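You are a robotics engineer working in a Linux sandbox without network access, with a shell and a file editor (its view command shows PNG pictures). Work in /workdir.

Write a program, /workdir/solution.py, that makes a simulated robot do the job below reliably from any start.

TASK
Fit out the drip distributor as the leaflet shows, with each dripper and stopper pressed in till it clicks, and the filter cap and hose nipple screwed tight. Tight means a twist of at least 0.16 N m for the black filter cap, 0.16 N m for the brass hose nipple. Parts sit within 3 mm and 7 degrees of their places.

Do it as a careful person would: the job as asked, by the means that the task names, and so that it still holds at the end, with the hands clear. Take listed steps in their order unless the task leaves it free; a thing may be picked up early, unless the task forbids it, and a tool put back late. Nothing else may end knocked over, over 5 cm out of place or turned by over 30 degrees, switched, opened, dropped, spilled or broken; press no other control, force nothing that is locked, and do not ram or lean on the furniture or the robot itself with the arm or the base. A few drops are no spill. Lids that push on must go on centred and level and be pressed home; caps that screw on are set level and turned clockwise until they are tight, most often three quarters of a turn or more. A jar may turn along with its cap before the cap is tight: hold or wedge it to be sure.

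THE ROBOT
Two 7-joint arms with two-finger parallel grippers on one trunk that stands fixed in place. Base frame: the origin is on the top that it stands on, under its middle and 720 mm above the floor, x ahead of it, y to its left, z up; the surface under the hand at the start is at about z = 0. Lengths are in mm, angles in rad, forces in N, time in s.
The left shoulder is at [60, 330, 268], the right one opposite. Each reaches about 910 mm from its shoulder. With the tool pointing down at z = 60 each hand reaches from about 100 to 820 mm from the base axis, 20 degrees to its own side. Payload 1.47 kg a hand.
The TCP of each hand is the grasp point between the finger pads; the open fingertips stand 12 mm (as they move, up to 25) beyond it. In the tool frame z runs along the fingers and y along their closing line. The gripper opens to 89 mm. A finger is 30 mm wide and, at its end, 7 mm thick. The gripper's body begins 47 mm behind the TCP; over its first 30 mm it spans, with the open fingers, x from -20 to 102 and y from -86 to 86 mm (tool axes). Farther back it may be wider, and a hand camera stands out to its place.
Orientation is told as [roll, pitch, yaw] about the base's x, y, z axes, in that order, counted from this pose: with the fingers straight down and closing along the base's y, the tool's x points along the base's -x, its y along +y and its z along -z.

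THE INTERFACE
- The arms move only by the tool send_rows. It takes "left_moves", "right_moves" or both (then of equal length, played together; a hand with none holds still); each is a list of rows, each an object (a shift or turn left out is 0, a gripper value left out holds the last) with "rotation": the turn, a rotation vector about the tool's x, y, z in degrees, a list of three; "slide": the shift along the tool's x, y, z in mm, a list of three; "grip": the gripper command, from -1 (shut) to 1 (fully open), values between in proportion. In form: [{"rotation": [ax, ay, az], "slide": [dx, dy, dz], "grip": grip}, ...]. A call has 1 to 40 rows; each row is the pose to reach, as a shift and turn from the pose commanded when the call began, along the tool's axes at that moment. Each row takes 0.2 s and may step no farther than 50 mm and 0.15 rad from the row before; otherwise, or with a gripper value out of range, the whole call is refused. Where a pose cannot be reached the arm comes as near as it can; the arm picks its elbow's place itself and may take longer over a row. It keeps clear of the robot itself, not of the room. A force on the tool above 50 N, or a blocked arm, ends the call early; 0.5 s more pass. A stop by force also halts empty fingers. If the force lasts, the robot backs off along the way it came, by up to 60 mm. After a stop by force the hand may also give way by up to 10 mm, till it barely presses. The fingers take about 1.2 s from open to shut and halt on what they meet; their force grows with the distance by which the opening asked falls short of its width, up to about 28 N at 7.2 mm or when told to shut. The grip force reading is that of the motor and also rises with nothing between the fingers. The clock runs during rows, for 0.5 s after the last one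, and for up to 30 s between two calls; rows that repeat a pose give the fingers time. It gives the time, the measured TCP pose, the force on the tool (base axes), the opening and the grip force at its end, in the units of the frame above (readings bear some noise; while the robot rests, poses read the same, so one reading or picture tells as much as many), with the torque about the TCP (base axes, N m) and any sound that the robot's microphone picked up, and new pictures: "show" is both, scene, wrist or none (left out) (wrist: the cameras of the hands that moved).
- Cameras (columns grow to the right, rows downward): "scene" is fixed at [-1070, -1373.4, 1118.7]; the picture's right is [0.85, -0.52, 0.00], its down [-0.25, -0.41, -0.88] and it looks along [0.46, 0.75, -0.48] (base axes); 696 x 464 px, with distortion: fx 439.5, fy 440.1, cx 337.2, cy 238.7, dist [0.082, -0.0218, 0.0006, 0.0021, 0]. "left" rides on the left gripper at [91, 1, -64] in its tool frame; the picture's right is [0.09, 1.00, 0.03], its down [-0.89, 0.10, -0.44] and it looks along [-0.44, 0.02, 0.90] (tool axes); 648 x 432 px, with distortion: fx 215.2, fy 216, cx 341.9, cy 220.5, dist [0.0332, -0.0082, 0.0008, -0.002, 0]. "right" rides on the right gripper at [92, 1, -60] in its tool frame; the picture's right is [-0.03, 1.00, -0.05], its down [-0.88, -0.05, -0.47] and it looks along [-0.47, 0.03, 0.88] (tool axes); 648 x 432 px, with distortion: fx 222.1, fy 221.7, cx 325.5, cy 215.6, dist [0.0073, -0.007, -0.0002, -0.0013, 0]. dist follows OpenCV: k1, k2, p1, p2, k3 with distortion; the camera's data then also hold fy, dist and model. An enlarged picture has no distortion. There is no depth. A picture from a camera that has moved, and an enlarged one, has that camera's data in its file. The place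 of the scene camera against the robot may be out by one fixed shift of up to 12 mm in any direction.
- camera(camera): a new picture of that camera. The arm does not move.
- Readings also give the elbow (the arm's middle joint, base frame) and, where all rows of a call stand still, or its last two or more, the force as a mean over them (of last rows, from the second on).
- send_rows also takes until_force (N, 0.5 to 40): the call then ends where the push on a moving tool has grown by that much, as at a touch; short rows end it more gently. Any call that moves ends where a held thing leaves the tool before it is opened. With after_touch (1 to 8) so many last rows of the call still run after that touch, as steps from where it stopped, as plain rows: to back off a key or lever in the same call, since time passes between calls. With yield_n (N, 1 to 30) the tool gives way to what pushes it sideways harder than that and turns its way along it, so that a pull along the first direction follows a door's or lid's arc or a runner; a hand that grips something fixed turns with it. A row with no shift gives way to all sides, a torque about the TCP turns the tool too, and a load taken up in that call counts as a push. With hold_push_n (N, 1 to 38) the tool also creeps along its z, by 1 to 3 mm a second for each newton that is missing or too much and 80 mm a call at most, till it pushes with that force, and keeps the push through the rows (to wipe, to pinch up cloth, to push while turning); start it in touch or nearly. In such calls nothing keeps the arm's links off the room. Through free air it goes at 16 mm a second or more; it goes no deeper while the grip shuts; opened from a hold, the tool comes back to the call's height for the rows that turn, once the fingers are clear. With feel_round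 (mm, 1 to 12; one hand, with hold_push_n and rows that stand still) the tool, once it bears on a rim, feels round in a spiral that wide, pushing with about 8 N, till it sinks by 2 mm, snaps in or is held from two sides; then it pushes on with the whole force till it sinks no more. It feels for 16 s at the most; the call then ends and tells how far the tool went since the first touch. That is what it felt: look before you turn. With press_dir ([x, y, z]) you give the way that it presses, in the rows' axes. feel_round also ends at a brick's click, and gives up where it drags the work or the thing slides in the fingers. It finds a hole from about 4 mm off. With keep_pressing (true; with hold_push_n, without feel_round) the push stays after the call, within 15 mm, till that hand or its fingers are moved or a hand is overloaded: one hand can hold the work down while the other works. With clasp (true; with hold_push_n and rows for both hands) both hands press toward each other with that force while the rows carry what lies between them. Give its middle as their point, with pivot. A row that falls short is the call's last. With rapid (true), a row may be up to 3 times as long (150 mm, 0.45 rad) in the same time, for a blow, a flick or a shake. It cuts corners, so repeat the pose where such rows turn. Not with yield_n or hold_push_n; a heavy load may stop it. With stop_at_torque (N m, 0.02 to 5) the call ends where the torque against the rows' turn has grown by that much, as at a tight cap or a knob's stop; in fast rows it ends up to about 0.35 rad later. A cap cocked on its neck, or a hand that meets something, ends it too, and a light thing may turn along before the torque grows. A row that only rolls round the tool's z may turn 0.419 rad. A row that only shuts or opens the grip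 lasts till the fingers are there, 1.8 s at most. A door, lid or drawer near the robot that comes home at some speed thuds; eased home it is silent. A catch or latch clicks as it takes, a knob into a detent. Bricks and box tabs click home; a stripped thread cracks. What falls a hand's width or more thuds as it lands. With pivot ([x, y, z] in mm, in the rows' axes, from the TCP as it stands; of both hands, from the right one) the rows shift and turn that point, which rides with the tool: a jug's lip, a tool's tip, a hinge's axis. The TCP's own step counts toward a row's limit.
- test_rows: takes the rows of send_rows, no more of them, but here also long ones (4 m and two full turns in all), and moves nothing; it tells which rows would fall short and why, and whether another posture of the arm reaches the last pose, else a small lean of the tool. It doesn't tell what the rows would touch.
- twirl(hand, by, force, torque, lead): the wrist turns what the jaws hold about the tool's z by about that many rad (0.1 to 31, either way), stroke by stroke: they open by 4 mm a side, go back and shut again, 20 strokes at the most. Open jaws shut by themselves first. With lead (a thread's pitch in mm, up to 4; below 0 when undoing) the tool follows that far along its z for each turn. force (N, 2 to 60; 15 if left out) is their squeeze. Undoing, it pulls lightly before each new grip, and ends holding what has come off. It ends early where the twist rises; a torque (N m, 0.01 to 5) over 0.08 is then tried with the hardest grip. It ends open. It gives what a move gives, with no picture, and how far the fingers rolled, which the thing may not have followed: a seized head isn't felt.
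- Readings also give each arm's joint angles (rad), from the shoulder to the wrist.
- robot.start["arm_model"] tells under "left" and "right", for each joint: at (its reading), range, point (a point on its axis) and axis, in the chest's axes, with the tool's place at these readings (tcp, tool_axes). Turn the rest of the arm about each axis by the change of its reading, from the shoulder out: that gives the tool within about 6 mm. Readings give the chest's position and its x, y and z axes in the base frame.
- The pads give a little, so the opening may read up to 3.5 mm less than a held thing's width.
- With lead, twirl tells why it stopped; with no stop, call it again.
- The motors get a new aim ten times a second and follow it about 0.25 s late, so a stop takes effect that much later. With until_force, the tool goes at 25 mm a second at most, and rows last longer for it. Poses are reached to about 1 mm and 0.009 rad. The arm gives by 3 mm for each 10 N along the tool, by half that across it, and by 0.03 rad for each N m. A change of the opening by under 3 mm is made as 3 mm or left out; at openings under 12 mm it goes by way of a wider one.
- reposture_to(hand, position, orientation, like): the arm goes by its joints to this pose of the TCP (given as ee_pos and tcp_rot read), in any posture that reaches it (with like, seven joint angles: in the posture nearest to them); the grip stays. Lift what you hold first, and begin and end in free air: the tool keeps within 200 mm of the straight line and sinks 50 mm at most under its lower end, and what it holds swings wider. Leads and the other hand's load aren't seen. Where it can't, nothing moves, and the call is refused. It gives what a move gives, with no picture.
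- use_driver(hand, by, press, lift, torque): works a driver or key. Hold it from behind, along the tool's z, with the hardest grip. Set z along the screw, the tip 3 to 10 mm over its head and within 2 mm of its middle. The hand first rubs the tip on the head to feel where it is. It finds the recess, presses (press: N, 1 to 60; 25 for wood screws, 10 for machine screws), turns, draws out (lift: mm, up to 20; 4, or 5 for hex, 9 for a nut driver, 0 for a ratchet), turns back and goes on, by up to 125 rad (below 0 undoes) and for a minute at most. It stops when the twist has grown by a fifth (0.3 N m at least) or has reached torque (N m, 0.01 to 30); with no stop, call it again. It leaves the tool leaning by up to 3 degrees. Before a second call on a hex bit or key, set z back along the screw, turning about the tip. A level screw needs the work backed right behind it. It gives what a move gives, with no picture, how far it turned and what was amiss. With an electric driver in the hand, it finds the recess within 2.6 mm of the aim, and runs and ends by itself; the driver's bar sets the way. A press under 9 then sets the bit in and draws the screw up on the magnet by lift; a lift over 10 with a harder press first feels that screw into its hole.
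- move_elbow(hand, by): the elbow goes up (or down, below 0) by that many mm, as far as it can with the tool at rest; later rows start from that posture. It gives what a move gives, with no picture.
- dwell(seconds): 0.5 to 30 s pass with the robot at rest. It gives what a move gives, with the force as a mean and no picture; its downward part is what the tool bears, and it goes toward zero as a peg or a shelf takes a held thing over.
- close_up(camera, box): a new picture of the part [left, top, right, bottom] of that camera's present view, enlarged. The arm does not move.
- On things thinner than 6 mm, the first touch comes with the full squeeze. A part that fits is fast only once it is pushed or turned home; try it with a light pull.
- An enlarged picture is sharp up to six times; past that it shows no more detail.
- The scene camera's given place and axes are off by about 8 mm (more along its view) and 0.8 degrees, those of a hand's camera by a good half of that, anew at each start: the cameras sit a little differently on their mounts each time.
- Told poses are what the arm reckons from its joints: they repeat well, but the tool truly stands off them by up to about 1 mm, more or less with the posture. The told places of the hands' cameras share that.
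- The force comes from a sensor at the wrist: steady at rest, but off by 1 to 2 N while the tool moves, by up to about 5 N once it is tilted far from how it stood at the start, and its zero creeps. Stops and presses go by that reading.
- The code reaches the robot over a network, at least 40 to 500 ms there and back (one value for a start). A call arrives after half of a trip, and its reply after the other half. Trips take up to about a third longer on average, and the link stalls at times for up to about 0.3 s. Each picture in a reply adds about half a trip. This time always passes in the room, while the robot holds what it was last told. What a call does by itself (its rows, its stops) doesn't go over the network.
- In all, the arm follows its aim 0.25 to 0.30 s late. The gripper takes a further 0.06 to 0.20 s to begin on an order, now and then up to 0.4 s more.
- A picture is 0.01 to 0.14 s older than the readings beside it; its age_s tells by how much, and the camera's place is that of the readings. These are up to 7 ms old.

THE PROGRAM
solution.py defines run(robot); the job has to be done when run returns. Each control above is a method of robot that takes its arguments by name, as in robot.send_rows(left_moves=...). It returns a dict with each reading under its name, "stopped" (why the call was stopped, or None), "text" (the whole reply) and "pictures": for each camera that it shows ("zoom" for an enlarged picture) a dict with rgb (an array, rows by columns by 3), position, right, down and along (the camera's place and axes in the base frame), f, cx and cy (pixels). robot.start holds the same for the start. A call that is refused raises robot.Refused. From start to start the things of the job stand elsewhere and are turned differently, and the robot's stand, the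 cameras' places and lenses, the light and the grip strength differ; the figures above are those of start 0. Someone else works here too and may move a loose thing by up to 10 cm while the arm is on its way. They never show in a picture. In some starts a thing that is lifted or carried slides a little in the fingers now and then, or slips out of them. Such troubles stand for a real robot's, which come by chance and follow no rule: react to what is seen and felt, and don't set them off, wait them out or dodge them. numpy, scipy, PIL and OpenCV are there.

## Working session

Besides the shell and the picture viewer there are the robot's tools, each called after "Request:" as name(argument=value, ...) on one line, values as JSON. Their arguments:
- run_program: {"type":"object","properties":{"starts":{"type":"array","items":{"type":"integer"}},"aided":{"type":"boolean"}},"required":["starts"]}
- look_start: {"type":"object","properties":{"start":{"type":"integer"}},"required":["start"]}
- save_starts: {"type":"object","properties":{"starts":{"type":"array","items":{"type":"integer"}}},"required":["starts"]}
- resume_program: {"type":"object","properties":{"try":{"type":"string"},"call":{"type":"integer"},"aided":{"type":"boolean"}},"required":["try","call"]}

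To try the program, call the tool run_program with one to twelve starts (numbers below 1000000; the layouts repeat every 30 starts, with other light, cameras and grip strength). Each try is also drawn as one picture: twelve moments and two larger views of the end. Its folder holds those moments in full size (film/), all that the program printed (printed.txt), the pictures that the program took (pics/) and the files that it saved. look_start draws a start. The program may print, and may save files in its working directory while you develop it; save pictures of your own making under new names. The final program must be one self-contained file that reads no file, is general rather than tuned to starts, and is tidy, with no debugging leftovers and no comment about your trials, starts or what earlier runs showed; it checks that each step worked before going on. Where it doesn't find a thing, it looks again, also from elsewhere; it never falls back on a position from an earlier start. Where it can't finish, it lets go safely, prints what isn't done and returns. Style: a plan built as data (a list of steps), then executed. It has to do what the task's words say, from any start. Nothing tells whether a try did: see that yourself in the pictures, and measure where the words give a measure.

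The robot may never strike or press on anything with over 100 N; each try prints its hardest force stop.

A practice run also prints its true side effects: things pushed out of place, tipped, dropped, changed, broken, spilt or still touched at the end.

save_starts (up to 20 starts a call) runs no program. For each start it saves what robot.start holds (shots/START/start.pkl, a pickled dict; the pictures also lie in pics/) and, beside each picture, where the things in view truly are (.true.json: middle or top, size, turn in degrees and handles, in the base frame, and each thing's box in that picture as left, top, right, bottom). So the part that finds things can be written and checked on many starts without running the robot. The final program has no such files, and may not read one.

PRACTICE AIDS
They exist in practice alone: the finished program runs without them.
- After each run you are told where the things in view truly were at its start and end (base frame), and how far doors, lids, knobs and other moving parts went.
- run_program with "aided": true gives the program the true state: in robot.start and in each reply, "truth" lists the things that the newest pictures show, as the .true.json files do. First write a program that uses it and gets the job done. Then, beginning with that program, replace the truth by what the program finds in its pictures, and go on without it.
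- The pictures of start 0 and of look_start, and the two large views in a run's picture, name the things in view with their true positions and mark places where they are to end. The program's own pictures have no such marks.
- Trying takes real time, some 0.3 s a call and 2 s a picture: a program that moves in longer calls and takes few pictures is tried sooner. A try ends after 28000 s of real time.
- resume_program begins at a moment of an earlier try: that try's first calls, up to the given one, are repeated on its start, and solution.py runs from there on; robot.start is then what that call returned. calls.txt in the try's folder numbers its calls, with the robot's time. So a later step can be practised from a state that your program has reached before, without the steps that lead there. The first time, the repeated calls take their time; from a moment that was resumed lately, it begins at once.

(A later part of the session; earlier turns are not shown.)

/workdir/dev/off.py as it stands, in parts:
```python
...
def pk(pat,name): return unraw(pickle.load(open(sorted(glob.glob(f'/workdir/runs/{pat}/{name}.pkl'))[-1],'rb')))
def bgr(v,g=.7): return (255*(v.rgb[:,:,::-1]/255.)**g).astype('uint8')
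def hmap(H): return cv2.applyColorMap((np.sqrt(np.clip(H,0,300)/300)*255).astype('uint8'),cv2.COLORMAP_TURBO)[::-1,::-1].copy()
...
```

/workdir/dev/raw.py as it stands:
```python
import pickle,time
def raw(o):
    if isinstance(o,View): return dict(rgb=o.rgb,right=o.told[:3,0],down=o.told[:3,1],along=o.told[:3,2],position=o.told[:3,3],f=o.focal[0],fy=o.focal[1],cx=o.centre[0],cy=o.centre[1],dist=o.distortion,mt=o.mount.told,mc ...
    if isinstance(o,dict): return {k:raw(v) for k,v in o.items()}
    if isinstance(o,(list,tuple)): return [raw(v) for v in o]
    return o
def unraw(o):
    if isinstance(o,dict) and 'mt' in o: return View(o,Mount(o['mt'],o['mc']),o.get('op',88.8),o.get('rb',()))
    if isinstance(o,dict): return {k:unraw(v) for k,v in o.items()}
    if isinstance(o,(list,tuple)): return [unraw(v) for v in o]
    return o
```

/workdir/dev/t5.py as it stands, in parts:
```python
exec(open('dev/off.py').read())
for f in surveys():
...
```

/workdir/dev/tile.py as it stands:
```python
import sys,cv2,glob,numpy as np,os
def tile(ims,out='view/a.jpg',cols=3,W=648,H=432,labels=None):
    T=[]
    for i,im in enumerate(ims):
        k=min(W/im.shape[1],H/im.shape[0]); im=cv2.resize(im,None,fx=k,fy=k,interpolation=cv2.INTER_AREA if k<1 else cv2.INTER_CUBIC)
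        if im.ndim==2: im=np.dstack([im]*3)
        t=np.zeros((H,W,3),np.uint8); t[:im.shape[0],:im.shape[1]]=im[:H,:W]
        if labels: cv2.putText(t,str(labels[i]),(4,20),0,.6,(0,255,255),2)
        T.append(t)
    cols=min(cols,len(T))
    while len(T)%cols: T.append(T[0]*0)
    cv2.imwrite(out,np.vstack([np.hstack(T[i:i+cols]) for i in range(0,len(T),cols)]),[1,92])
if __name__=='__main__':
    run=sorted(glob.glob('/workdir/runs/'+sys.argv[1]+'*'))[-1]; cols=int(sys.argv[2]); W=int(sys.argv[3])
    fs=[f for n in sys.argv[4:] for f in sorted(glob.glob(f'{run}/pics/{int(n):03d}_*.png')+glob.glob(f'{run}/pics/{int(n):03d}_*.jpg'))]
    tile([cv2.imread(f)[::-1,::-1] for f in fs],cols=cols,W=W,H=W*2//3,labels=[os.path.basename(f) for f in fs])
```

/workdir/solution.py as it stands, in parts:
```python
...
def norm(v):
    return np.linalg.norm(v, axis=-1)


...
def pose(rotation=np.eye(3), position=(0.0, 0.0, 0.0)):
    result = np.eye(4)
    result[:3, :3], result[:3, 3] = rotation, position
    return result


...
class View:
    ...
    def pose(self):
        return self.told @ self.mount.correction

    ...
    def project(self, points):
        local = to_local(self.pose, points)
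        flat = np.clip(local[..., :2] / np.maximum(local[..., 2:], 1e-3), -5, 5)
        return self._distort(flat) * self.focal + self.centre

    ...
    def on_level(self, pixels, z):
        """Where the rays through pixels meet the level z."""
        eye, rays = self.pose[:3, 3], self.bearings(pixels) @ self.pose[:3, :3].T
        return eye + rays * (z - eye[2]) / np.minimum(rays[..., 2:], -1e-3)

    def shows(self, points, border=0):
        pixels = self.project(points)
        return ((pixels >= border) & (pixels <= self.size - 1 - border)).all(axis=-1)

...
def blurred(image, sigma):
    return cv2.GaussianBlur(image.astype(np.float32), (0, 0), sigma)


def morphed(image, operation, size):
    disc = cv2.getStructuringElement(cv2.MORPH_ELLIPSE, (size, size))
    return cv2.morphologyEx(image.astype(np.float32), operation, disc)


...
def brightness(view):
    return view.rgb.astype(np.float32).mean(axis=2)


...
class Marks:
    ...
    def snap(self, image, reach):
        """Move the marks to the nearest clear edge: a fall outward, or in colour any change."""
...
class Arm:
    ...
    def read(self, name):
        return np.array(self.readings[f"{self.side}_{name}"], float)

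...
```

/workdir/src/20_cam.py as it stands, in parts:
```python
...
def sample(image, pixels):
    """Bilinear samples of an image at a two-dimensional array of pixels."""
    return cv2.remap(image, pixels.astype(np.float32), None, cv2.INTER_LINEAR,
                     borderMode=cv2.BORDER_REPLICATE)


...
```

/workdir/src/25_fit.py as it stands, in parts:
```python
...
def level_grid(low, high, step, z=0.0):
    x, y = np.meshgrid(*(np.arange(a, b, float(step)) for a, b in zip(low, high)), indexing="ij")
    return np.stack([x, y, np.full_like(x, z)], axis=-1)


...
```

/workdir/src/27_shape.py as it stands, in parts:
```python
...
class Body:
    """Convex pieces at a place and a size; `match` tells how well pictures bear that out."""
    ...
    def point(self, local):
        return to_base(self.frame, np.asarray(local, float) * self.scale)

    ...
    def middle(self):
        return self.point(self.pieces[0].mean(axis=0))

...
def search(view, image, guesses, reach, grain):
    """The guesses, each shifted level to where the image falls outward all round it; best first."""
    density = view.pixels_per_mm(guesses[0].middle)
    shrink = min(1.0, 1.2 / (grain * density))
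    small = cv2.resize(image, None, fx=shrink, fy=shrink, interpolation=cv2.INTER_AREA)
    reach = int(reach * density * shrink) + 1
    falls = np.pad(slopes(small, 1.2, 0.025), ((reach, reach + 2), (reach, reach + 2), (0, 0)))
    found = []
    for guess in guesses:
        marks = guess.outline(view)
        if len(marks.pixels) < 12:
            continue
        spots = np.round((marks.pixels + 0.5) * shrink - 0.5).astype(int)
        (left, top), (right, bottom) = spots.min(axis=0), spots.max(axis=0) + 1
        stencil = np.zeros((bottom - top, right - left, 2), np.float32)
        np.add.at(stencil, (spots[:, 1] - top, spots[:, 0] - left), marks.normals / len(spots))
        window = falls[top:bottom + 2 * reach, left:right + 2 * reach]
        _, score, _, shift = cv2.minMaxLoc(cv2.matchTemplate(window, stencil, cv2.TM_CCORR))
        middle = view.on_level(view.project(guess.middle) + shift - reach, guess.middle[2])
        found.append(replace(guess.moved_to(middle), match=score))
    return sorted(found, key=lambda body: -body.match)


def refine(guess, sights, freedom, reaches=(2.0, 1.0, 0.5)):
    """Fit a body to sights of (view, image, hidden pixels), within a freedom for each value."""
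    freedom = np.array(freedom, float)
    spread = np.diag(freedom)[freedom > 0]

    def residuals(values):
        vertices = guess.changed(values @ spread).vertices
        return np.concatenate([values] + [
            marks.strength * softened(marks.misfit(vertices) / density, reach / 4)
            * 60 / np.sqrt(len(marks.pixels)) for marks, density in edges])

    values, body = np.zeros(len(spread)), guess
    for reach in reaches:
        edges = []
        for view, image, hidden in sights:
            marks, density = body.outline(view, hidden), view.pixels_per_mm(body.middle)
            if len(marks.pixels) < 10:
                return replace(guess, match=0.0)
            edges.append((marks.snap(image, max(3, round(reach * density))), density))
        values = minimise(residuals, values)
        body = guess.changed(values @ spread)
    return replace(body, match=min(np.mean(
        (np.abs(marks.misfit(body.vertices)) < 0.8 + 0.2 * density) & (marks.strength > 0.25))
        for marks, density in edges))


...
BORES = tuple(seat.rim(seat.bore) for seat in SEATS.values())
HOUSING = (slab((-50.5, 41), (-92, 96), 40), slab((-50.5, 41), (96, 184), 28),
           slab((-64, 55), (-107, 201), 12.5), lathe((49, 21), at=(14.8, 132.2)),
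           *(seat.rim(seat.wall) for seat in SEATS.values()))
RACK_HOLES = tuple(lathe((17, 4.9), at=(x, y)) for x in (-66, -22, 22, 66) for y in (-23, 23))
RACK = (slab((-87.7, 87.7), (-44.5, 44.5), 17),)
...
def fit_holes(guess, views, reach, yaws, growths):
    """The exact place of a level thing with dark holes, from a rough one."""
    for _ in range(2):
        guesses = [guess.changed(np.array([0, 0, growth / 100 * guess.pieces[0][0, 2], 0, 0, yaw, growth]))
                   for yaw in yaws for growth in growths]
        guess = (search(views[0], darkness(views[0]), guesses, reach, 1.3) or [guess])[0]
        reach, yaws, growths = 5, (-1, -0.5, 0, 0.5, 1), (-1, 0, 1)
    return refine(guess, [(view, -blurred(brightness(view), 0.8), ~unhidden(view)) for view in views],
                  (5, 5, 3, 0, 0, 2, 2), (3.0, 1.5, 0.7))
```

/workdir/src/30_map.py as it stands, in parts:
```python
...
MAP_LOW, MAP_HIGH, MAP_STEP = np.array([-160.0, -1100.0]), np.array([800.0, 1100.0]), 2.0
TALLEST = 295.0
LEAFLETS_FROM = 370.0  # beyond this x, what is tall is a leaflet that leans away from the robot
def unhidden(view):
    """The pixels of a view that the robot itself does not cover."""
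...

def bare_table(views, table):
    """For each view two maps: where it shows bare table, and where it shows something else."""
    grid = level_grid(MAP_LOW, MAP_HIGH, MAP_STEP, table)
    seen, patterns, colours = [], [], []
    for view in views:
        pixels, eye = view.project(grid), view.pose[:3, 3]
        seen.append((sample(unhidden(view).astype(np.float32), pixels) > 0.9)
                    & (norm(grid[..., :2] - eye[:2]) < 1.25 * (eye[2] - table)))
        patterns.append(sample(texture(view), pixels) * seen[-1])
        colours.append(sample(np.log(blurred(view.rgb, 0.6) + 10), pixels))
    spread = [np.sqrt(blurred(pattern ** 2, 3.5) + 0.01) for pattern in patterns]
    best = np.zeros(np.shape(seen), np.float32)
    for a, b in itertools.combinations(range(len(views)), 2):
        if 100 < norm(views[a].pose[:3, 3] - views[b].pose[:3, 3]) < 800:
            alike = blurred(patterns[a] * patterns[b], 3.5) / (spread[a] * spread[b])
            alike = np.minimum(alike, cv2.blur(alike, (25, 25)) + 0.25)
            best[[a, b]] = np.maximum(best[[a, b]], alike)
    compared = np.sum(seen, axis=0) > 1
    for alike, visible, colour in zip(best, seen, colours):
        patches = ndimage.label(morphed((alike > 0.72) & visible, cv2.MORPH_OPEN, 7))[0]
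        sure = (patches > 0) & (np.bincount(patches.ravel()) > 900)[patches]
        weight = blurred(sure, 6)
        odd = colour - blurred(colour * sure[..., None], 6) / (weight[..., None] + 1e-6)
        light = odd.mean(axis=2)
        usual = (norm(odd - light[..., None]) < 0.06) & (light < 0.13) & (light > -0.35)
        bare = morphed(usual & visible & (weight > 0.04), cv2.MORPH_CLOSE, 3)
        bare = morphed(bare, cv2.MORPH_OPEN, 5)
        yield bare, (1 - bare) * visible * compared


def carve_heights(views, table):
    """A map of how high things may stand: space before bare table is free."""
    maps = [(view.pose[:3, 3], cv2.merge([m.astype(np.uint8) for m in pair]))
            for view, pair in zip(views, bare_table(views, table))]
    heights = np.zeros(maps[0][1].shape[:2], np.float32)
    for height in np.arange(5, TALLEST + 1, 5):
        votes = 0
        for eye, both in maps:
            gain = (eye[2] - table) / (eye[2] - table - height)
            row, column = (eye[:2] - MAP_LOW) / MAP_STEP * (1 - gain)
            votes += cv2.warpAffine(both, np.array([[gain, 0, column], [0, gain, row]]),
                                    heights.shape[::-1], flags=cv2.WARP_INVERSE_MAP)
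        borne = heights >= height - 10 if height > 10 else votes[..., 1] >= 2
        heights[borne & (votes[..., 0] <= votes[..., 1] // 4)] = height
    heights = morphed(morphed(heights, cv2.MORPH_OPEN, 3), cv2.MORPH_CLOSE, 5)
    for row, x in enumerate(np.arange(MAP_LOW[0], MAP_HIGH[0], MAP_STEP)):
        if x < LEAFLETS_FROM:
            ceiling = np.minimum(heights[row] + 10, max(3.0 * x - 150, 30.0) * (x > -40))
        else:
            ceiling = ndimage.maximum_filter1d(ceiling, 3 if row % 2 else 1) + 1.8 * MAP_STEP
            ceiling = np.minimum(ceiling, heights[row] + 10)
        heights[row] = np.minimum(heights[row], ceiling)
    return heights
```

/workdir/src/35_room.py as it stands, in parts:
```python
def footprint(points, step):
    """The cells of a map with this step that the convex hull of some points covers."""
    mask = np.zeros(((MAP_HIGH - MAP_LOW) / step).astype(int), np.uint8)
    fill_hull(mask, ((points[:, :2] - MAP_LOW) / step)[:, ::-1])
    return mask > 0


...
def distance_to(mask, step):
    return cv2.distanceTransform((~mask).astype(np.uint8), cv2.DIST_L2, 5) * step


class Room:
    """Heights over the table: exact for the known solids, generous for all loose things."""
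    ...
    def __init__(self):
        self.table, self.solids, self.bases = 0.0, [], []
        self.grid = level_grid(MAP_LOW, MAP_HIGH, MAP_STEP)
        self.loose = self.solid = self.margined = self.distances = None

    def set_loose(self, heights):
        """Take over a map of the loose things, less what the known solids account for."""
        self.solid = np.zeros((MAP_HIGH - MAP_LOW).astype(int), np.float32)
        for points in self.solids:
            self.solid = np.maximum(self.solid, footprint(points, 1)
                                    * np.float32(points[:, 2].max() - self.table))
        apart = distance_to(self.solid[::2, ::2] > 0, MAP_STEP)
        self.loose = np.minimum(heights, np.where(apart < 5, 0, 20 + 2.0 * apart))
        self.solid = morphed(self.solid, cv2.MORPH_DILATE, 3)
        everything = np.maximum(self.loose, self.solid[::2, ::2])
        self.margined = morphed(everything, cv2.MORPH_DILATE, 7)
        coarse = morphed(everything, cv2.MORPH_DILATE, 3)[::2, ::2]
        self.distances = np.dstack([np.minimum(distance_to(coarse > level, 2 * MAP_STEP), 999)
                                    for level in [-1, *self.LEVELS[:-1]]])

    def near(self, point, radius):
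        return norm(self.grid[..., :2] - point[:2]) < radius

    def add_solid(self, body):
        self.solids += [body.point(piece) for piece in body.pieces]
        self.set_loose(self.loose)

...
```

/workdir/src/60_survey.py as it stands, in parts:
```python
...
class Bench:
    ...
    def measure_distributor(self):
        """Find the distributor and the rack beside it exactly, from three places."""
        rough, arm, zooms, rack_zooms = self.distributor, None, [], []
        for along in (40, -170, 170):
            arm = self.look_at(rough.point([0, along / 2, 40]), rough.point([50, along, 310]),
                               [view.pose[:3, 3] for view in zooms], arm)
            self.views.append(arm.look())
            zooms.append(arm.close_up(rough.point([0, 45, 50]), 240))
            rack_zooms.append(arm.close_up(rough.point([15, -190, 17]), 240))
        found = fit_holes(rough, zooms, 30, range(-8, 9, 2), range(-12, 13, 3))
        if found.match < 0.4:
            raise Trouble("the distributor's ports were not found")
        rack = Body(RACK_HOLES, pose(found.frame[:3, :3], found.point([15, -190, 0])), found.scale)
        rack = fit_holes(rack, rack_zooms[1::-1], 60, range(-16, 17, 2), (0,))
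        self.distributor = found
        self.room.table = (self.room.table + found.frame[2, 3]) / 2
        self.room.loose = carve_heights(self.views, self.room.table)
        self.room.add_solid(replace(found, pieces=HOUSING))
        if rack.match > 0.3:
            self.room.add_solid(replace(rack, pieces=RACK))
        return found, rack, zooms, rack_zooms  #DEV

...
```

View /workdir/view/a.jpg

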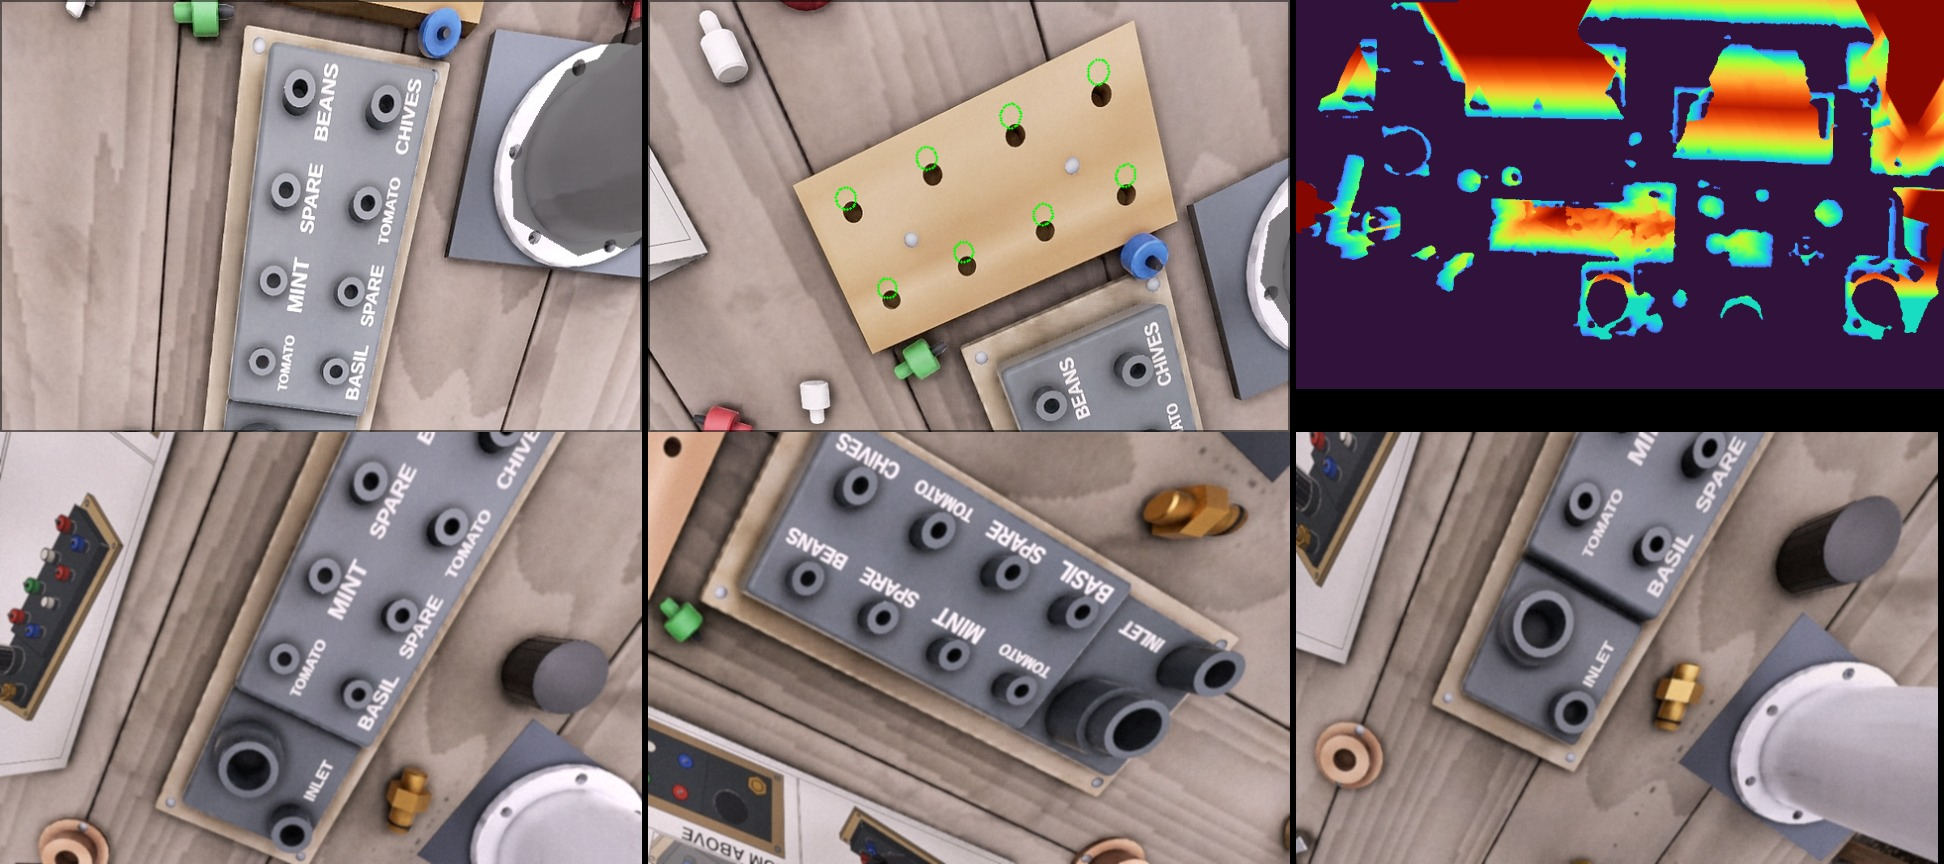

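```bash
cd /workdir && python3 - <<'E'
s=open('src/27_shape.py').read()
s=s.replace("        middle = view.on_level(view.project(guess.middle) + shift - reach, guess.middle[2])\n","        pixel = view.project(guess.middle) + (np.array(shift) - reach) / shrink\n        middle = view.on_level(pixel, guess.middle[2])\n")
s=s.replace('''    return refine(guess, [(view, -blurred(brightness(view), 0.8), ~unhidden(view)) for view in views],
                  (5, 5, 3, 0, 0, 2, 2), (3.0, 1.5, 0.7))''','''    sights = [(view, -blurred(brightness(view), 0.8), ~unhidden(view))
              for view in views if view.shows(guess.vertices).mean() > 0.5]
    return refine(guess, sights, (5, 5, 3, 0, 0, 2, 2), (3.0, 1.5, 0.7))''')
s=s.replace('''            if len(marks.pixels) < 10:
                return replace(guess, match=0.0)
            edges.append((marks.snap(image, max(3, round(reach * density))), density))
''','''            if len(marks.pixels) >= 10:
                edges.append((marks.snap(image, max(3, round(reach * density))), density))
        if not edges:
            return replace(guess, match=0.0)
''')
open('src/27_shape.py','w').write(s)
s=open('src/30_map.py').read()
i=s.index("    heights = morphed(morphed(heights")
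s=s[:i]+'''    x = np.arange(MAP_LOW[0], MAP_HIGH[0], MAP_STEP)[:, None]
    beside_the_robot = np.maximum(3 * x - 150, 30) * (x > -40)
    return morphed(morphed(np.minimum(heights, beside_the_robot), cv2.MORPH_OPEN, 3), cv2.MORPH_CLOSE, 5)


def with_leaflets(heights):
    """Give the leaflets their true slope and their overhanging sides, which carving misses."""
    first = int((LEAFLETS_FROM - MAP_LOW[0]) / MAP_STEP)
    near, far = heights[:first], heights[first:].copy()
    broad = morphed(morphed(near > 240, cv2.MORPH_OPEN, 25), cv2.MORPH_DILATE, 45)
    lines = [cv2.line(np.zeros((61, 141), np.uint8), (0, 30 - d), (140, 30 + d), 1)
             for d in range(-30, 31, 5)]
    long = np.any([cv2.morphologyEx((far > 30).astype(np.uint8), cv2.MORPH_OPEN, line,
                                    borderValue=0) for line in lines], axis=0)
    ceiling, floor = near[-1] + 10, np.zeros(far.shape[1])
    for row, line in enumerate(far):
        ceiling = np.minimum(ndimage.maximum_filter1d(ceiling, 1 + 2 * (row % 2)) + 3.6, line + 10)
        floor = ndimage.maximum_filter1d(floor, 1 if row % 4 else 3)
        floor = np.maximum(floor + 3.4 * (floor > 0), 4 * long[row])
        line[:] = np.minimum(np.maximum(np.minimum(line, ceiling), floor), TALLEST)
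    return np.vstack([np.maximum(near, TALLEST * broad), far])


'''
open('src/30_map.py','w').write(s)
s=open('src/35_room.py').read()
s=s.replace("    return cv2.distanceTransform((~mask).astype(np.uint8), cv2.DIST_L2, 5) * step","    return np.minimum(cv2.distanceTransform((~mask).astype(np.uint8), cv2.DIST_L2, 5), 999) * step")
i=s.index("        self.loose = self.solid ="); j=s.index("    def near(")
s=s[:i]+'''        self.carved = self.loose = self.solid = self.margined = self.distances = None

    def set_heights(self, carved):
        """Take over a carved map, less what the known solids account for."""
        solid = np.zeros((MAP_HIGH - MAP_LOW).astype(int), np.float32)
        for points in self.solids:
            cells = footprint(points, 1)
            solid[cells] = np.maximum(solid[cells], points[:, 2].max() - self.table)
        apart = distance_to(solid[::2, ::2] > 0, MAP_STEP)
        self.carved, self.solid = carved, morphed(solid, cv2.MORPH_DILATE, 3)
        self.loose = with_leaflets(np.minimum(carved, (20 + 2 * apart) * (apart > 5)))
        everything = np.maximum(self.loose, self.solid[::2, ::2])
        self.margined = morphed(everything, cv2.MORPH_DILATE, 7)
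        coarse = morphed(everything, cv2.MORPH_DILATE, 3)[::2, ::2]
        self.distances = np.dstack([distance_to(coarse > level, 2 * MAP_STEP)
                                    for level in [-1, *self.LEVELS[:-1]]])

'''+s[j:]
s=s.replace("self.set_loose(self.loose)","self.set_heights(self.carved)")
open('src/35_room.py','w').write(s)
s=open('src/60_survey.py').read()
s=s.replace("set_loose","set_heights").replace("self.room.loose = carve","self.room.carved = carve").replace("[0, 45, 50]), 240","[0, 48, 50]), 320").replace("[15, -190, 17]), 240","[15, -190, 17]), 280")
open('src/60_survey.py','w').write(s)
E
cat > dev/t4.py <<'E'
exec(open('dev/off.py').read())
D=pk('013*55','all'); d=Body(BORES,*D['d'])
r=fit_holes(Body(RACK_HOLES,pose(d.frame[:3,:3],d.point([15,-190,0])),d.scale),D['rz'][1::-1],60,range(-16,17,2),(0,)); print(r.match,r.scale,r.frame[:3,3])
ims=[]
for D in (D,pk('013*30','all')):
    R=Room(); R.table=D['z']; t=time.time(); R.set_heights(carve_heights(D['views'],D['z'])); print(time.time()-t)
    if 'd' in D: R.add_solid(replace(d,pieces=HOUSING)); t=time.time(); R.add_solid(replace(r,pieces=RACK)); print(time.time()-t)
    ims.append(hmap(np.maximum(R.loose,R.solid[::2,::2])))
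tile(ims,cols=2,W=950,H=420)
E
python3 dev/t4.py; cat src/*.py dev/raw.py dev/x7.py > solution.py
```

```text
1.0 1.075200740994661 [250.49 216.45  -6.1 ]
3.055086851119995
0.11153483390808105
2.8805665969848633
```

View /workdir/view/a.jpg

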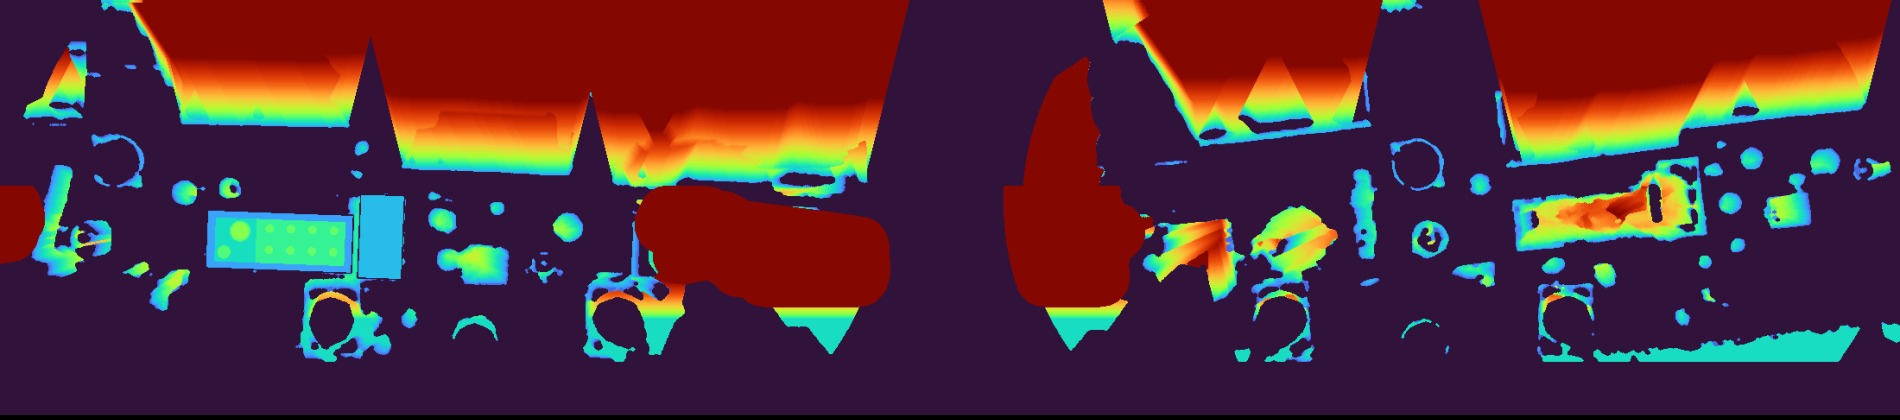

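```bash
cd /workdir && cat > dev/t4.py <<'E'
exec(open('dev/off.py').read())
ims=[]
for D,c in ((pk('013*55','all'),(246,887)),(pk('013*30','all'),(245,-13))):
    i,j=((np.array(c)-MAP_LOW)/2).astype(int); sl=np.s_[i-60:i+60,j-60:j+60]; G=level_grid(MAP_LOW,MAP_HIGH,2,D['z'])[sl]
    for v,(b,o) in zip(D['views'],bare_table(D['views'],D['z'])):
        if (b+o)[i,j]:
            im=sample(bgr(v,1),v.project(G)); im[b[sl]>0,1]=220; ims.append(im)
tile(ims,cols=8,W=200,H=200)
E
python3 dev/t4.py
```

```text
(no output)
```

View /workdir/view/a.jpg

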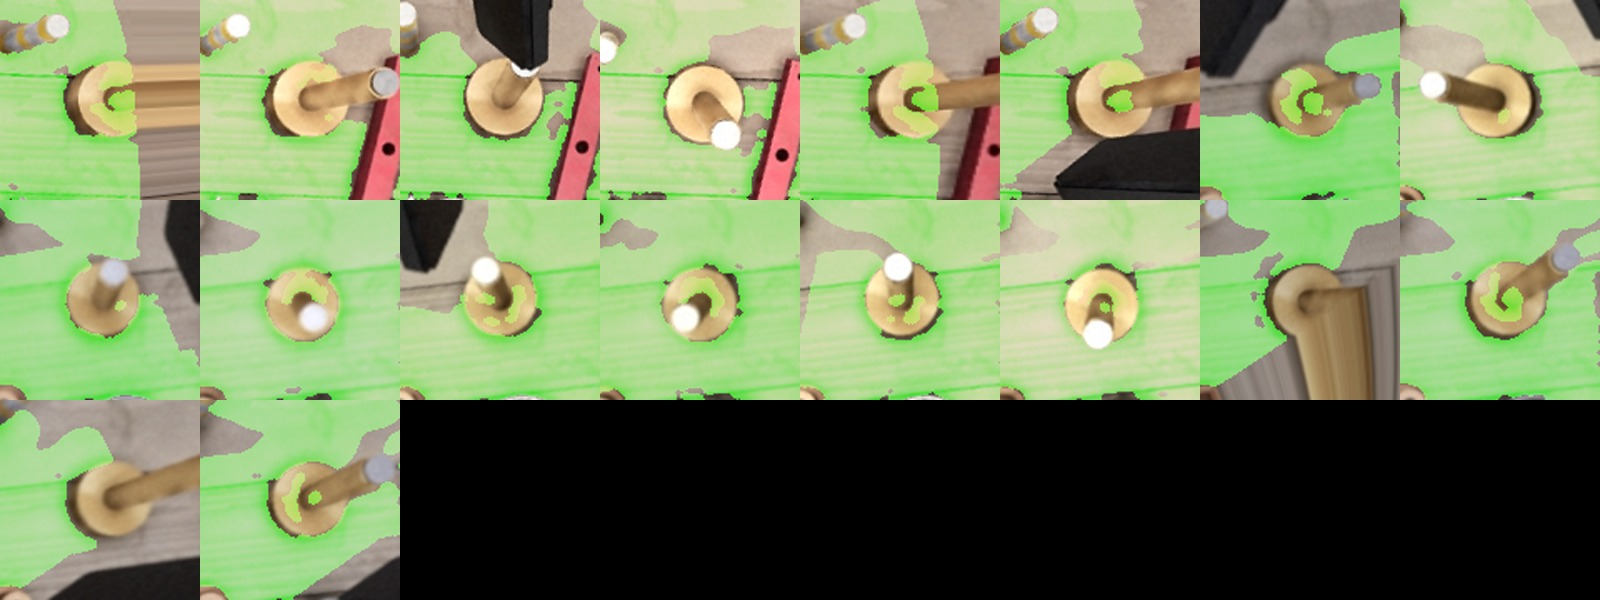

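```bash
cd /workdir && python3 - <<'E'
s=open('src/30_map.py').read()
i=s.index("        patches = ndimage"); j=s.index("        light = odd")
s=s[:i]+'''        sure = morphed((alike > 0.72) & visible, cv2.MORPH_OPEN, 7) > 0
        hue = colour - colour.mean(axis=2, keepdims=True)
        for limit in (0.16, 0.09):
            sure &= norm(hue - local_mean(hue, sure, 71)) < limit
        patches = ndimage.label(sure)[0]
        sure &= (np.bincount(patches.ravel()) > 900)[patches]
        odd = colour - local_mean(colour, sure, 17)
'''+s[j:]
s=s.replace("usual & visible & (weight > 0.04)","usual & visible")
s=s.replace("def bare_table(",'''def local_mean(image, mask, size):
    """The mean of a colour image over the masked cells nearby; 0 where there are none."""
    sums = np.dstack([image * mask[..., None], mask]).astype(np.float32)
    sums = cv2.blur(cv2.blur(sums, (size, size)), (size, size))
    return sums[..., :3] / (sums[..., 3:] + 1e-4)


def bare_table(''')
open('src/30_map.py','w').write(s)
E
cat > dev/t4.py <<'E'
exec(open('dev/off.py').read())
for D,c in ((pk('013*55','all'),(246,887)),(pk('013*30','all'),(245,-13))):
    t=time.time();H=carve_heights(D['views'],D['z']); i,j=((np.array(c)-MAP_LOW)/2).astype(int); print(H[i-24:i+25:3,j],H[i,j-24:j+25:3],time.time()-t)
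E
python3 dev/t4.py; cat src/*.py dev/raw.py dev/x7.py > solution.py
```

```text
[  0.  20.  30.  35.  40. 120. 130. 130. 125. 115. 100.  85.  60.  50.  35.  30.   0.] [  0.  95. 110. 115. 115. 115. 125. 125. 125. 130. 125. 120. 105.  90.  45.  30.  10.] 3.747817277908325
[  0.  15.  25.  40.  50.  65.  90. 105. 110. 105. 105.  85.  65.  60.  55.  30.  15.] [  0.  25.  50.  70.  80.  85. 100. 110. 110. 100.  95.  95.  85.  75.  60.  30.   0.] 3.7367541790008545
```

Request:
run_program(starts=[30,32,34,36,38,40,41,42,43,44,46,39], aided=true)

```text
start 30: the program ran to its end; ended at 256 s after 172 calls; force stops 0; side effects: none; picture: runs/014_start30/film.png
truly, at the start (base frame, mm): red dripper middle [232.0, -726.0, 10.0], turned 132.0 degrees; green dripper middle [390.0, -518.0, 10.0], turned -103.0 degrees; white stopper middle [118.0, -653.0, 8.0], turned -164.0 degrees; red dripper middle [62.0, -598.0, 10.0], turned 45.0 degrees; blue dripper middle [406.0, -671.0, 10.0], turned -113.0 degrees; white stopper middle [463.0, -687.0, 8.0], turned -175.0 degrees; red dripper middle [192.0, -650.0, 12.0], turned -96.0 degrees; blue dripper middle [259.0, -545.0, 12.0], turned 175.0 degrees; black filter cap middle [164.0, -419.0, 20.0], turned 86.0 degrees; brass hose nipple middle [183.0, -299.0, 12.0], turned -159.0 degrees; steel hoop middle [417.0, 14.0, 8.0], turned -38.0 degrees; pressing plate middle [245.0, -13.0, 48.0], turned -111.0 degrees; red yoke middle [303.0, 139.0, 8.0], turned 4.0 degrees; brass spreader middle [327.0, -708.0, 10.0], turned -65.0 degrees; drip distributor leaflet middle [524.0, -376.0, 127.0], turned -82.0 degrees; black piston nut middle [383.0, -864.0, 7.0], turned -109.0 degrees
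truly, at the end (base frame, mm): mesh filter middle [146.0, -143.0, 28.0], turned -177.0 degrees; red dripper middle [232.0, -726.0, 10.0], turned 132.0 degrees; green dripper middle [390.0, -518.0, 10.0], turned -103.0 degrees; white stopper middle [118.0, -653.0, 8.0], turned -164.0 degrees; red dripper middle [62.0, -598.0, 10.0], turned 45.0 degrees; blue dripper middle [406.0, -671.0, 10.0], turned -113.0 degrees; white stopper middle [463.0, -687.0, 8.0], turned -175.0 degrees; red dripper middle [192.0, -650.0, 12.0], turned -96.0 degrees; blue dripper middle [259.0, -545.0, 12.0], turned 175.0 degrees; black filter cap middle [164.0, -419.0, 20.0], turned 86.0 degrees; brass hose nipple middle [183.0, -299.0, 12.0], turned -159.0 degrees; brass spreader middle [327.0, -708.0, 10.0], turned -65.0 degrees; red valve disc middle [433.0, -758.0, 5.0], turned -132.0 degrees; black piston nut middle [383.0, -864.0, 7.0], turned -109.0 degrees; new leather middle [424.0, -929.0, 6.0], turned -117.0 degrees; pump piston leaflet middle [615.0, -800.0, 127.0], turned -83.0 degrees
18 [-0.06 -0.48  1.03  0.75  1.03  0.84] 155
872

start 32: the program ran to its end; ended at 231 s after 173 calls; force stops 0; side effects: none; picture: runs/014_start32/film.png
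truly, at the start (base frame, mm): mesh filter middle [448.0, 392.0, 24.0], turned -163.0 degrees; red dripper middle [504.0, 170.0, 7.0], turned 26.0 degrees; green dripper middle [57.0, 198.0, 7.0], turned -27.0 degrees; white stopper middle [327.0, 205.0, 5.0], turned -58.0 degrees; red dripper middle [61.0, 125.0, 7.0], turned 171.0 degrees; blue dripper middle [377.0, 165.0, 7.0], turned -162.0 degrees; white stopper middle [429.0, 203.0, 5.0], turned 127.0 degrees; red dripper middle [381.0, 212.0, 7.0], turned 41.0 degrees; blue dripper middle [190.0, 214.0, 7.0], turned 103.0 degrees; black filter cap middle [136.0, 587.0, 16.0], turned -69.0 degrees; brass hose nipple middle [400.0, 455.0, 9.0], turned -15.0 degrees; pump piston leaflet middle [519.0, -93.0, 130.0], turned -92.0 degrees; red valve disc middle [355.0, 30.0, 2.0], turned -57.0 degrees; black piston nut middle [374.0, -124.0, 5.0], turned -133.0 degrees; new leather middle [364.0, -196.0, 3.0], turned -58.0 degrees; brass spreader middle [174.0, 10.0, 8.0], turned -130.0 degrees
truly, at the end (base frame, mm): mesh filter middle [448.0, 392.0, 24.0], turned -163.0 degrees; red dripper middle [504.0, 170.0, 7.0], turned 26.0 degrees; green dripper middle [57.0, 198.0, 7.0], turned -27.0 degrees; white stopper middle [327.0, 205.0, 5.0], turned -58.0 degrees; red dripper middle [61.0, 125.0, 7.0], turned 171.0 degrees; blue dripper middle [377.0, 165.0, 7.0], turned -162.0 degrees; white stopper middle [429.0, 203.0, 5.0], turned 127.0 degrees; red dripper middle [381.0, 212.0, 7.0], turned 41.0 degrees; blue dripper middle [190.0, 214.0, 7.0], turned 103.0 degrees; black filter cap middle [136.0, 587.0, 16.0], turned -69.0 degrees; brass hose nipple middle [400.0, 455.0, 9.0], turned -15.0 degrees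; brass spreader middle [174.0, 10.0, 8.0], turned -130.0 degrees; red valve disc middle [355.0, 30.0, 2.0], turned -57.0 degrees; black piston nut middle [374.0, -124.0, 5.0], turned -133.0 degrees; pump piston leaflet middle [519.0, -93.0, 130.0], turned -92.0 degrees; new leather middle [364.0, -196.0, 3.0], turned -58.0 degrees
18 [-2.58 -2.32  0.99  1.    0.99  1.  ] 766
857

start 34: the program ran to its end; ended at 214 s after 169 calls; force stops 0; side effects: none; picture: runs/014_start34/film.png
truly, at the start (base frame, mm): mesh filter middle [453.0, 586.0, 18.0], turned 29.0 degrees; red dripper middle [169.0, 31.0, 2.0], turned -144.0 degrees; green dripper middle [391.0, 113.0, 2.0], turned -96.0 degrees; white stopper middle [395.0, 178.0, 0.0], turned -114.0 degrees; red dripper middle [53.0, 117.0, 2.0], turned 95.0 degrees; blue dripper middle [265.0, 14.0, 2.0], turned -134.0 degrees; white stopper middle [314.0, 51.0, 0.0], turned 24.0 degrees; blue dripper middle [10.0, 190.0, 2.0], turned -104.0 degrees; black filter cap middle [403.0, 450.0, 10.0], turned 56.0 degrees; brass hose nipple middle [359.0, 373.0, 4.0], turned -10.0 degrees; pump piston leaflet middle [495.0, -132.0, 119.0], turned -92.0 degrees; red valve disc middle [324.0, -18.0, -3.0], turned -79.0 degrees; drip distributor leaflet middle [599.0, 310.0, 119.0], turned -86.0 degrees; black piston nut middle [337.0, -167.0, -1.0], turned -68.0 degrees; brass spreader middle [155.0, -37.0, 2.0], turned -48.0 degrees; steel hoop middle [418.0, 691.0, -1.0], turned -131.0 degrees
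truly, at the end (base frame, mm): mesh filter middle [453.0, 586.0, 18.0], turned 29.0 degrees; red dripper middle [169.0, 31.0, 2.0], turned -144.0 degrees; green dripper middle [391.0, 113.0, 2.0], turned -96.0 degrees; white stopper middle [395.0, 178.0, 0.0], turned -114.0 degrees; red dripper middle [53.0, 117.0, 2.0], turned 95.0 degrees; blue dripper middle [265.0, 14.0, 2.0], turned -134.0 degrees; white stopper middle [314.0, 51.0, 0.0], turned 24.0 degrees; red dripper middle [120.0, 142.0, 1.0], turned 65.0 degrees; blue dripper middle [10.0, 190.0, 2.0], turned -104.0 degrees; black filter cap middle [403.0, 450.0, 10.0], turned 56.0 degrees; brass hose nipple middle [359.0, 373.0, 4.0], turned -10.0 degrees; red valve disc middle [324.0, -18.0, -3.0], turned -79.0 degrees; pump piston leaflet middle [495.0, -132.0, 119.0], turned -92.0 degrees; black piston nut middle [337.0, -167.0, -1.0], turned -68.0 degrees; brass spreader middle [155.0, -37.0, 2.0], turned -48.0 degrees; drip distributor leaflet middle [599.0, 310.0, 119.0], turned -86.0 degrees
18 [-8.36 -8.66  0.98  1.    0.98  1.  ] 135
843

start 36: the program ran to its end; ended at 273 s after 198 calls; force stops 0; side effects: none; picture: runs/014_start36/film.png
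truly, at the start (base frame, mm): mesh filter middle [244.0, -32.0, 24.0], turned 173.0 degrees; red dripper middle [196.0, -437.0, 9.0], turned 168.0 degrees; green dripper middle [159.0, -589.0, 8.0], turned -136.0 degrees; white stopper middle [133.0, -540.0, 6.0], turned -104.0 degrees; red dripper middle [376.0, -614.0, 7.0], turned 87.0 degrees; blue dripper middle [112.0, -450.0, 7.0], turned -78.0 degrees; white stopper middle [367.0, -554.0, 6.0], turned -67.0 degrees; red dripper middle [168.0, -423.0, 7.0], turned -102.0 degrees; blue dripper middle [367.0, -486.0, 7.0], turned 126.0 degrees; black filter cap middle [401.0, -117.0, 16.0], turned -1.0 degrees; drip distributor leaflet middle [588.0, -88.0, 125.0], turned -79.0 degrees; steel hoop middle [344.0, 118.0, 7.0], turned -101.0 degrees; red valve disc middle [289.0, -697.0, 3.0], turned -39.0 degrees; brass spreader middle [274.0, -616.0, 8.0], turned -72.0 degrees; split leather middle [227.0, -966.0, 4.0], turned -130.0 degrees; red yoke middle [300.0, 265.0, 6.0], turned -16.0 degrees
truly, at the end (base frame, mm): mesh filter middle [244.0, -32.0, 24.0], turned 173.0 degrees; red dripper middle [196.0, -437.0, 9.0], turned 168.0 degrees; green dripper middle [159.0, -589.0, 8.0], turned -136.0 degrees; white stopper middle [133.0, -540.0, 6.0], turned -104.0 degrees; red dripper middle [376.0, -614.0, 7.0], turned 87.0 degrees; blue dripper middle [112.0, -450.0, 7.0], turned -78.0 degrees; white stopper middle [367.0, -554.0, 6.0], turned -67.0 degrees; red dripper middle [168.0, -423.0, 7.0], turned -102.0 degrees; blue dripper middle [367.0, -486.0, 7.0], turned 126.0 degrees; black filter cap middle [401.0, -117.0, 16.0], turned -1.0 degrees; brass hose nipple middle [98.0, -164.0, 10.0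], turned 29.0 degrees; pump piston leaflet middle [531.0, -706.0, 125.0], turned -86.0 degrees; black piston nut middle [368.0, -762.0, 5.0], turned -58.0 degrees; red valve disc middle [289.0, -697.0, 3.0], turned -39.0 degrees; brass spreader middle [274.0, -616.0, 8.0], turned -72.0 degrees; new leather middle [320.0, -887.0, 4.0], turned -90.0 degrees
18 [-1.95 -2.41  0.95  1.    0.95  1.  ] 149
879

start 38: the simulator could not run this start; take another

start 40: the simulator could not run this start; take another

start 41: the simulator could not run this start; take another

start 42: the program ran to its end; ended at 201 s after 173 calls; force stops 0; side effects: none; picture: runs/014_start42/film.png
truly, at the start (base frame, mm): mesh filter middle [155.0, -253.0, 23.0], turned 106.0 degrees; red dripper middle [155.0, -486.0, 5.0], turned 84.0 degrees; green dripper middle [64.0, -583.0, 5.0], turned -136.0 degrees; white stopper middle [149.0, -701.0, 3.0], turned -128.0 degrees; red dripper middle [353.0, -631.0, 5.0], turned -41.0 degrees; blue dripper middle [432.0, -682.0, 5.0], turned 158.0 degrees; white stopper middle [107.0, -497.0, 3.0], turned 167.0 degrees; red dripper middle [215.0, -627.0, 5.0], turned 5.0 degrees; blue dripper middle [132.0, -554.0, 5.0], turned -5.0 degrees; black filter cap middle [351.0, -214.0, 15.0], turned -81.0 degrees; brass hose nipple middle [96.0, -112.0, 7.0], turned 40.0 degrees; drip distributor leaflet middle [576.0, -233.0, 124.0], turned -102.0 degrees; steel hoop middle [420.0, 62.0, 2.0], turned -104.0 degrees; brass spreader middle [247.0, -700.0, 4.0], turned -95.0 degrees; pressing plate middle [217.0, 83.0, 42.0], turned -85.0 degrees; red yoke middle [301.0, 183.0, 2.0], turned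 -3.0 degrees
truly, at the end (base frame, mm): mesh filter middle [155.0, -253.0, 23.0], turned 106.0 degrees; red dripper middle [155.0, -486.0, 5.0], turned 84.0 degrees; green dripper middle [64.0, -583.0, 5.0], turned -136.0 degrees; white stopper middle [149.0, -701.0, 3.0], turned -128.0 degrees; red dripper middle [353.0, -631.0, 5.0], turned -41.0 degrees; blue dripper middle [432.0, -682.0, 5.0], turned 158.0 degrees; white stopper middle [107.0, -497.0, 3.0], turned 167.0 degrees; red dripper middle [215.0, -627.0, 5.0], turned 5.0 degrees; blue dripper middle [132.0, -554.0, 5.0], turned -5.0 degrees; black filter cap middle [351.0, -214.0, 15.0], turned -81.0 degrees; brass hose nipple middle [96.0, -112.0, 7.0], turned 40.0 degrees; brass spreader middle [247.0, -700.0, 4.0], turned -95.0 degrees; red valve disc middle [331.0, -728.0, -1.0], turned -55.0 degrees; black piston nut middle [432.0, -759.0, 1.0], turned -32.0 degrees; split leather middle [273.0, -940.0, 0.0], turned -124.0 degrees; pump piston leaflet middle [579.0, -757.0, 124.0], turned -85.0 degrees
18 [-5.67 -5.69  1.08  0.68  1.08  0.71] 133
832

start 43: the simulator could not run this start; take another

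start 44: the simulator could not run this start; take another

start 46: the program ran to its end; ended at 212 s after 173 calls; force stops 0; side effects: none; picture: runs/014_start46/film.png
truly, at the start (base frame, mm): mesh filter middle [82.0, 736.0, 19.0], turned 106.0 degrees; red dripper middle [442.0, 221.0, 1.0], turned 178.0 degrees; green dripper middle [2.0, 203.0, 1.0], turned 103.0 degrees; red dripper middle [169.0, 128.0, 1.0], turned 96.0 degrees; blue dripper middle [379.0, 267.0, 1.0], turned -13.0 degrees; white stopper middle [271.0, 100.0, -1.0], turned 93.0 degrees; red dripper middle [210.0, 263.0, 8.0], turned 48.0 degrees; blue dripper middle [380.0, 200.0, 1.0], turned -24.0 degrees; black filter cap middle [326.0, 477.0, 11.0], turned 93.0 degrees; brass hose nipple middle [367.0, 337.0, 3.0], turned 114.0 degrees; drip distributor leaflet middle [551.0, 503.0, 126.0], turned -99.0 degrees; pump piston leaflet middle [532.0, -7.0, 126.0], turned -86.0 degrees; black piston nut middle [391.0, -17.0, -2.0], turned -91.0 degrees; red valve disc middle [303.0, 20.0, -4.0], turned -61.0 degrees; steel hoop middle [378.0, 825.0, -1.0], turned -57.0 degrees; new leather middle [367.0, -227.0, -3.0], turned -122.0 degrees
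truly, at the end (base frame, mm): mesh filter middle [82.0, 736.0, 19.0], turned 106.0 degrees; red dripper middle [442.0, 221.0, 1.0], turned 178.0 degrees; green dripper middle [2.0, 203.0, 1.0], turned 103.0 degrees; white stopper middle [129.0, 250.0, -1.0], turned 16.0 degrees; red dripper middle [169.0, 128.0, 1.0], turned 96.0 degrees; blue dripper middle [379.0, 267.0, 1.0], turned -13.0 degrees; white stopper middle [271.0, 100.0, -1.0], turned 93.0 degrees; red dripper middle [210.0, 263.0, 8.0], turned 48.0 degrees; blue dripper middle [380.0, 200.0, 1.0], turned -24.0 degrees; black filter cap middle [326.0, 477.0, 11.0], turned 93.0 degrees; brass hose nipple middle [367.0, 337.0, 3.0], turned 114.0 degrees; red valve disc middle [303.0, 20.0, -4.0], turned -61.0 degrees; black piston nut middle [391.0, -17.0, -2.0], turned -91.0 degrees; pump piston leaflet middle [532.0, -7.0, 126.0], turned -86.0 degrees; brass spreader middle [197.0, 56.0, 1.0], turned -97.0 degrees; new leather middle [367.0, -227.0, -3.0], turned -122.0 degrees
18 [ -9.99 -10.38   1.07   0.98   1.06   1.  ] 118
828

start 39: the program ran to its end; ended at 240 s after 194 calls; force stops 0; side effects: none; picture: runs/014_start39/film.png
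truly, at the start (base frame, mm): mesh filter middle [177.0, 66.0, 21.0], turned -47.0 degrees; red dripper middle [-21.0, -481.0, 5.0], turned 89.0 degrees; green dripper middle [338.0, -587.0, 5.0], turned -132.0 degrees; white stopper middle [242.0, -608.0, 3.0], turned -14.0 degrees; red dripper middle [215.0, -518.0, 17.0], turned -138.0 degrees; blue dripper middle [87.0, -484.0, 5.0], turned -120.0 degrees; white stopper middle [345.0, -521.0, 3.0], turned -135.0 degrees; red dripper middle [74.0, -431.0, 5.0], turned -91.0 degrees; blue dripper middle [56.0, -564.0, 5.0], turned 103.0 degrees; black filter cap middle [328.0, -113.0, 13.0], turned 18.0 degrees; brass hose nipple middle [308.0, -205.0, 7.0], turned 149.0 degrees; drip distributor leaflet middle [592.0, -254.0, 126.0], turned -78.0 degrees; steel hoop middle [391.0, 95.0, 3.0], turned -143.0 degrees; brass spreader middle [113.0, -643.0, 5.0], turned -106.0 degrees; black piston nut middle [240.0, -737.0, 3.0], turned -126.0 degrees; split leather middle [165.0, -908.0, 1.0], turned -38.0 degrees
truly, at the end (base frame, mm): mesh filter middle [177.0, 66.0, 21.0], turned -47.0 degrees; red dripper middle [-21.0, -481.0, 5.0], turned 89.0 degrees; green dripper middle [338.0, -587.0, 5.0], turned -132.0 degrees; white stopper middle [242.0, -608.0, 3.0], turned -14.0 degrees; red dripper middle [215.0, -518.0, 17.0], turned -138.0 degrees; blue dripper middle [87.0, -484.0, 5.0], turned -120.0 degrees; white stopper middle [345.0, -521.0, 3.0], turned -135.0 degrees; red dripper middle [74.0, -431.0, 5.0], turned -91.0 degrees; blue dripper middle [56.0, -564.0, 5.0], turned 103.0 degrees; black filter cap middle [328.0, -113.0, 13.0], turned 18.0 degrees; brass hose nipple middle [308.0,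 -205.0, 7.0], turned 149.0 degrees; red valve disc middle [285.0, -684.0, 0.0], turned -148.0 degrees; black piston nut middle [240.0, -737.0, 3.0], turned -126.0 degrees; brass spreader middle [113.0, -643.0, 5.0], turned -106.0 degrees; pump piston leaflet middle [479.0, -738.0, 126.0], turned -92.0 degrees; new leather middle [251.0, -915.0, 1.0], turned -149.0 degrees
18 [-4.79 -4.54  0.94  1.    0.95  0.91] 142
861
```

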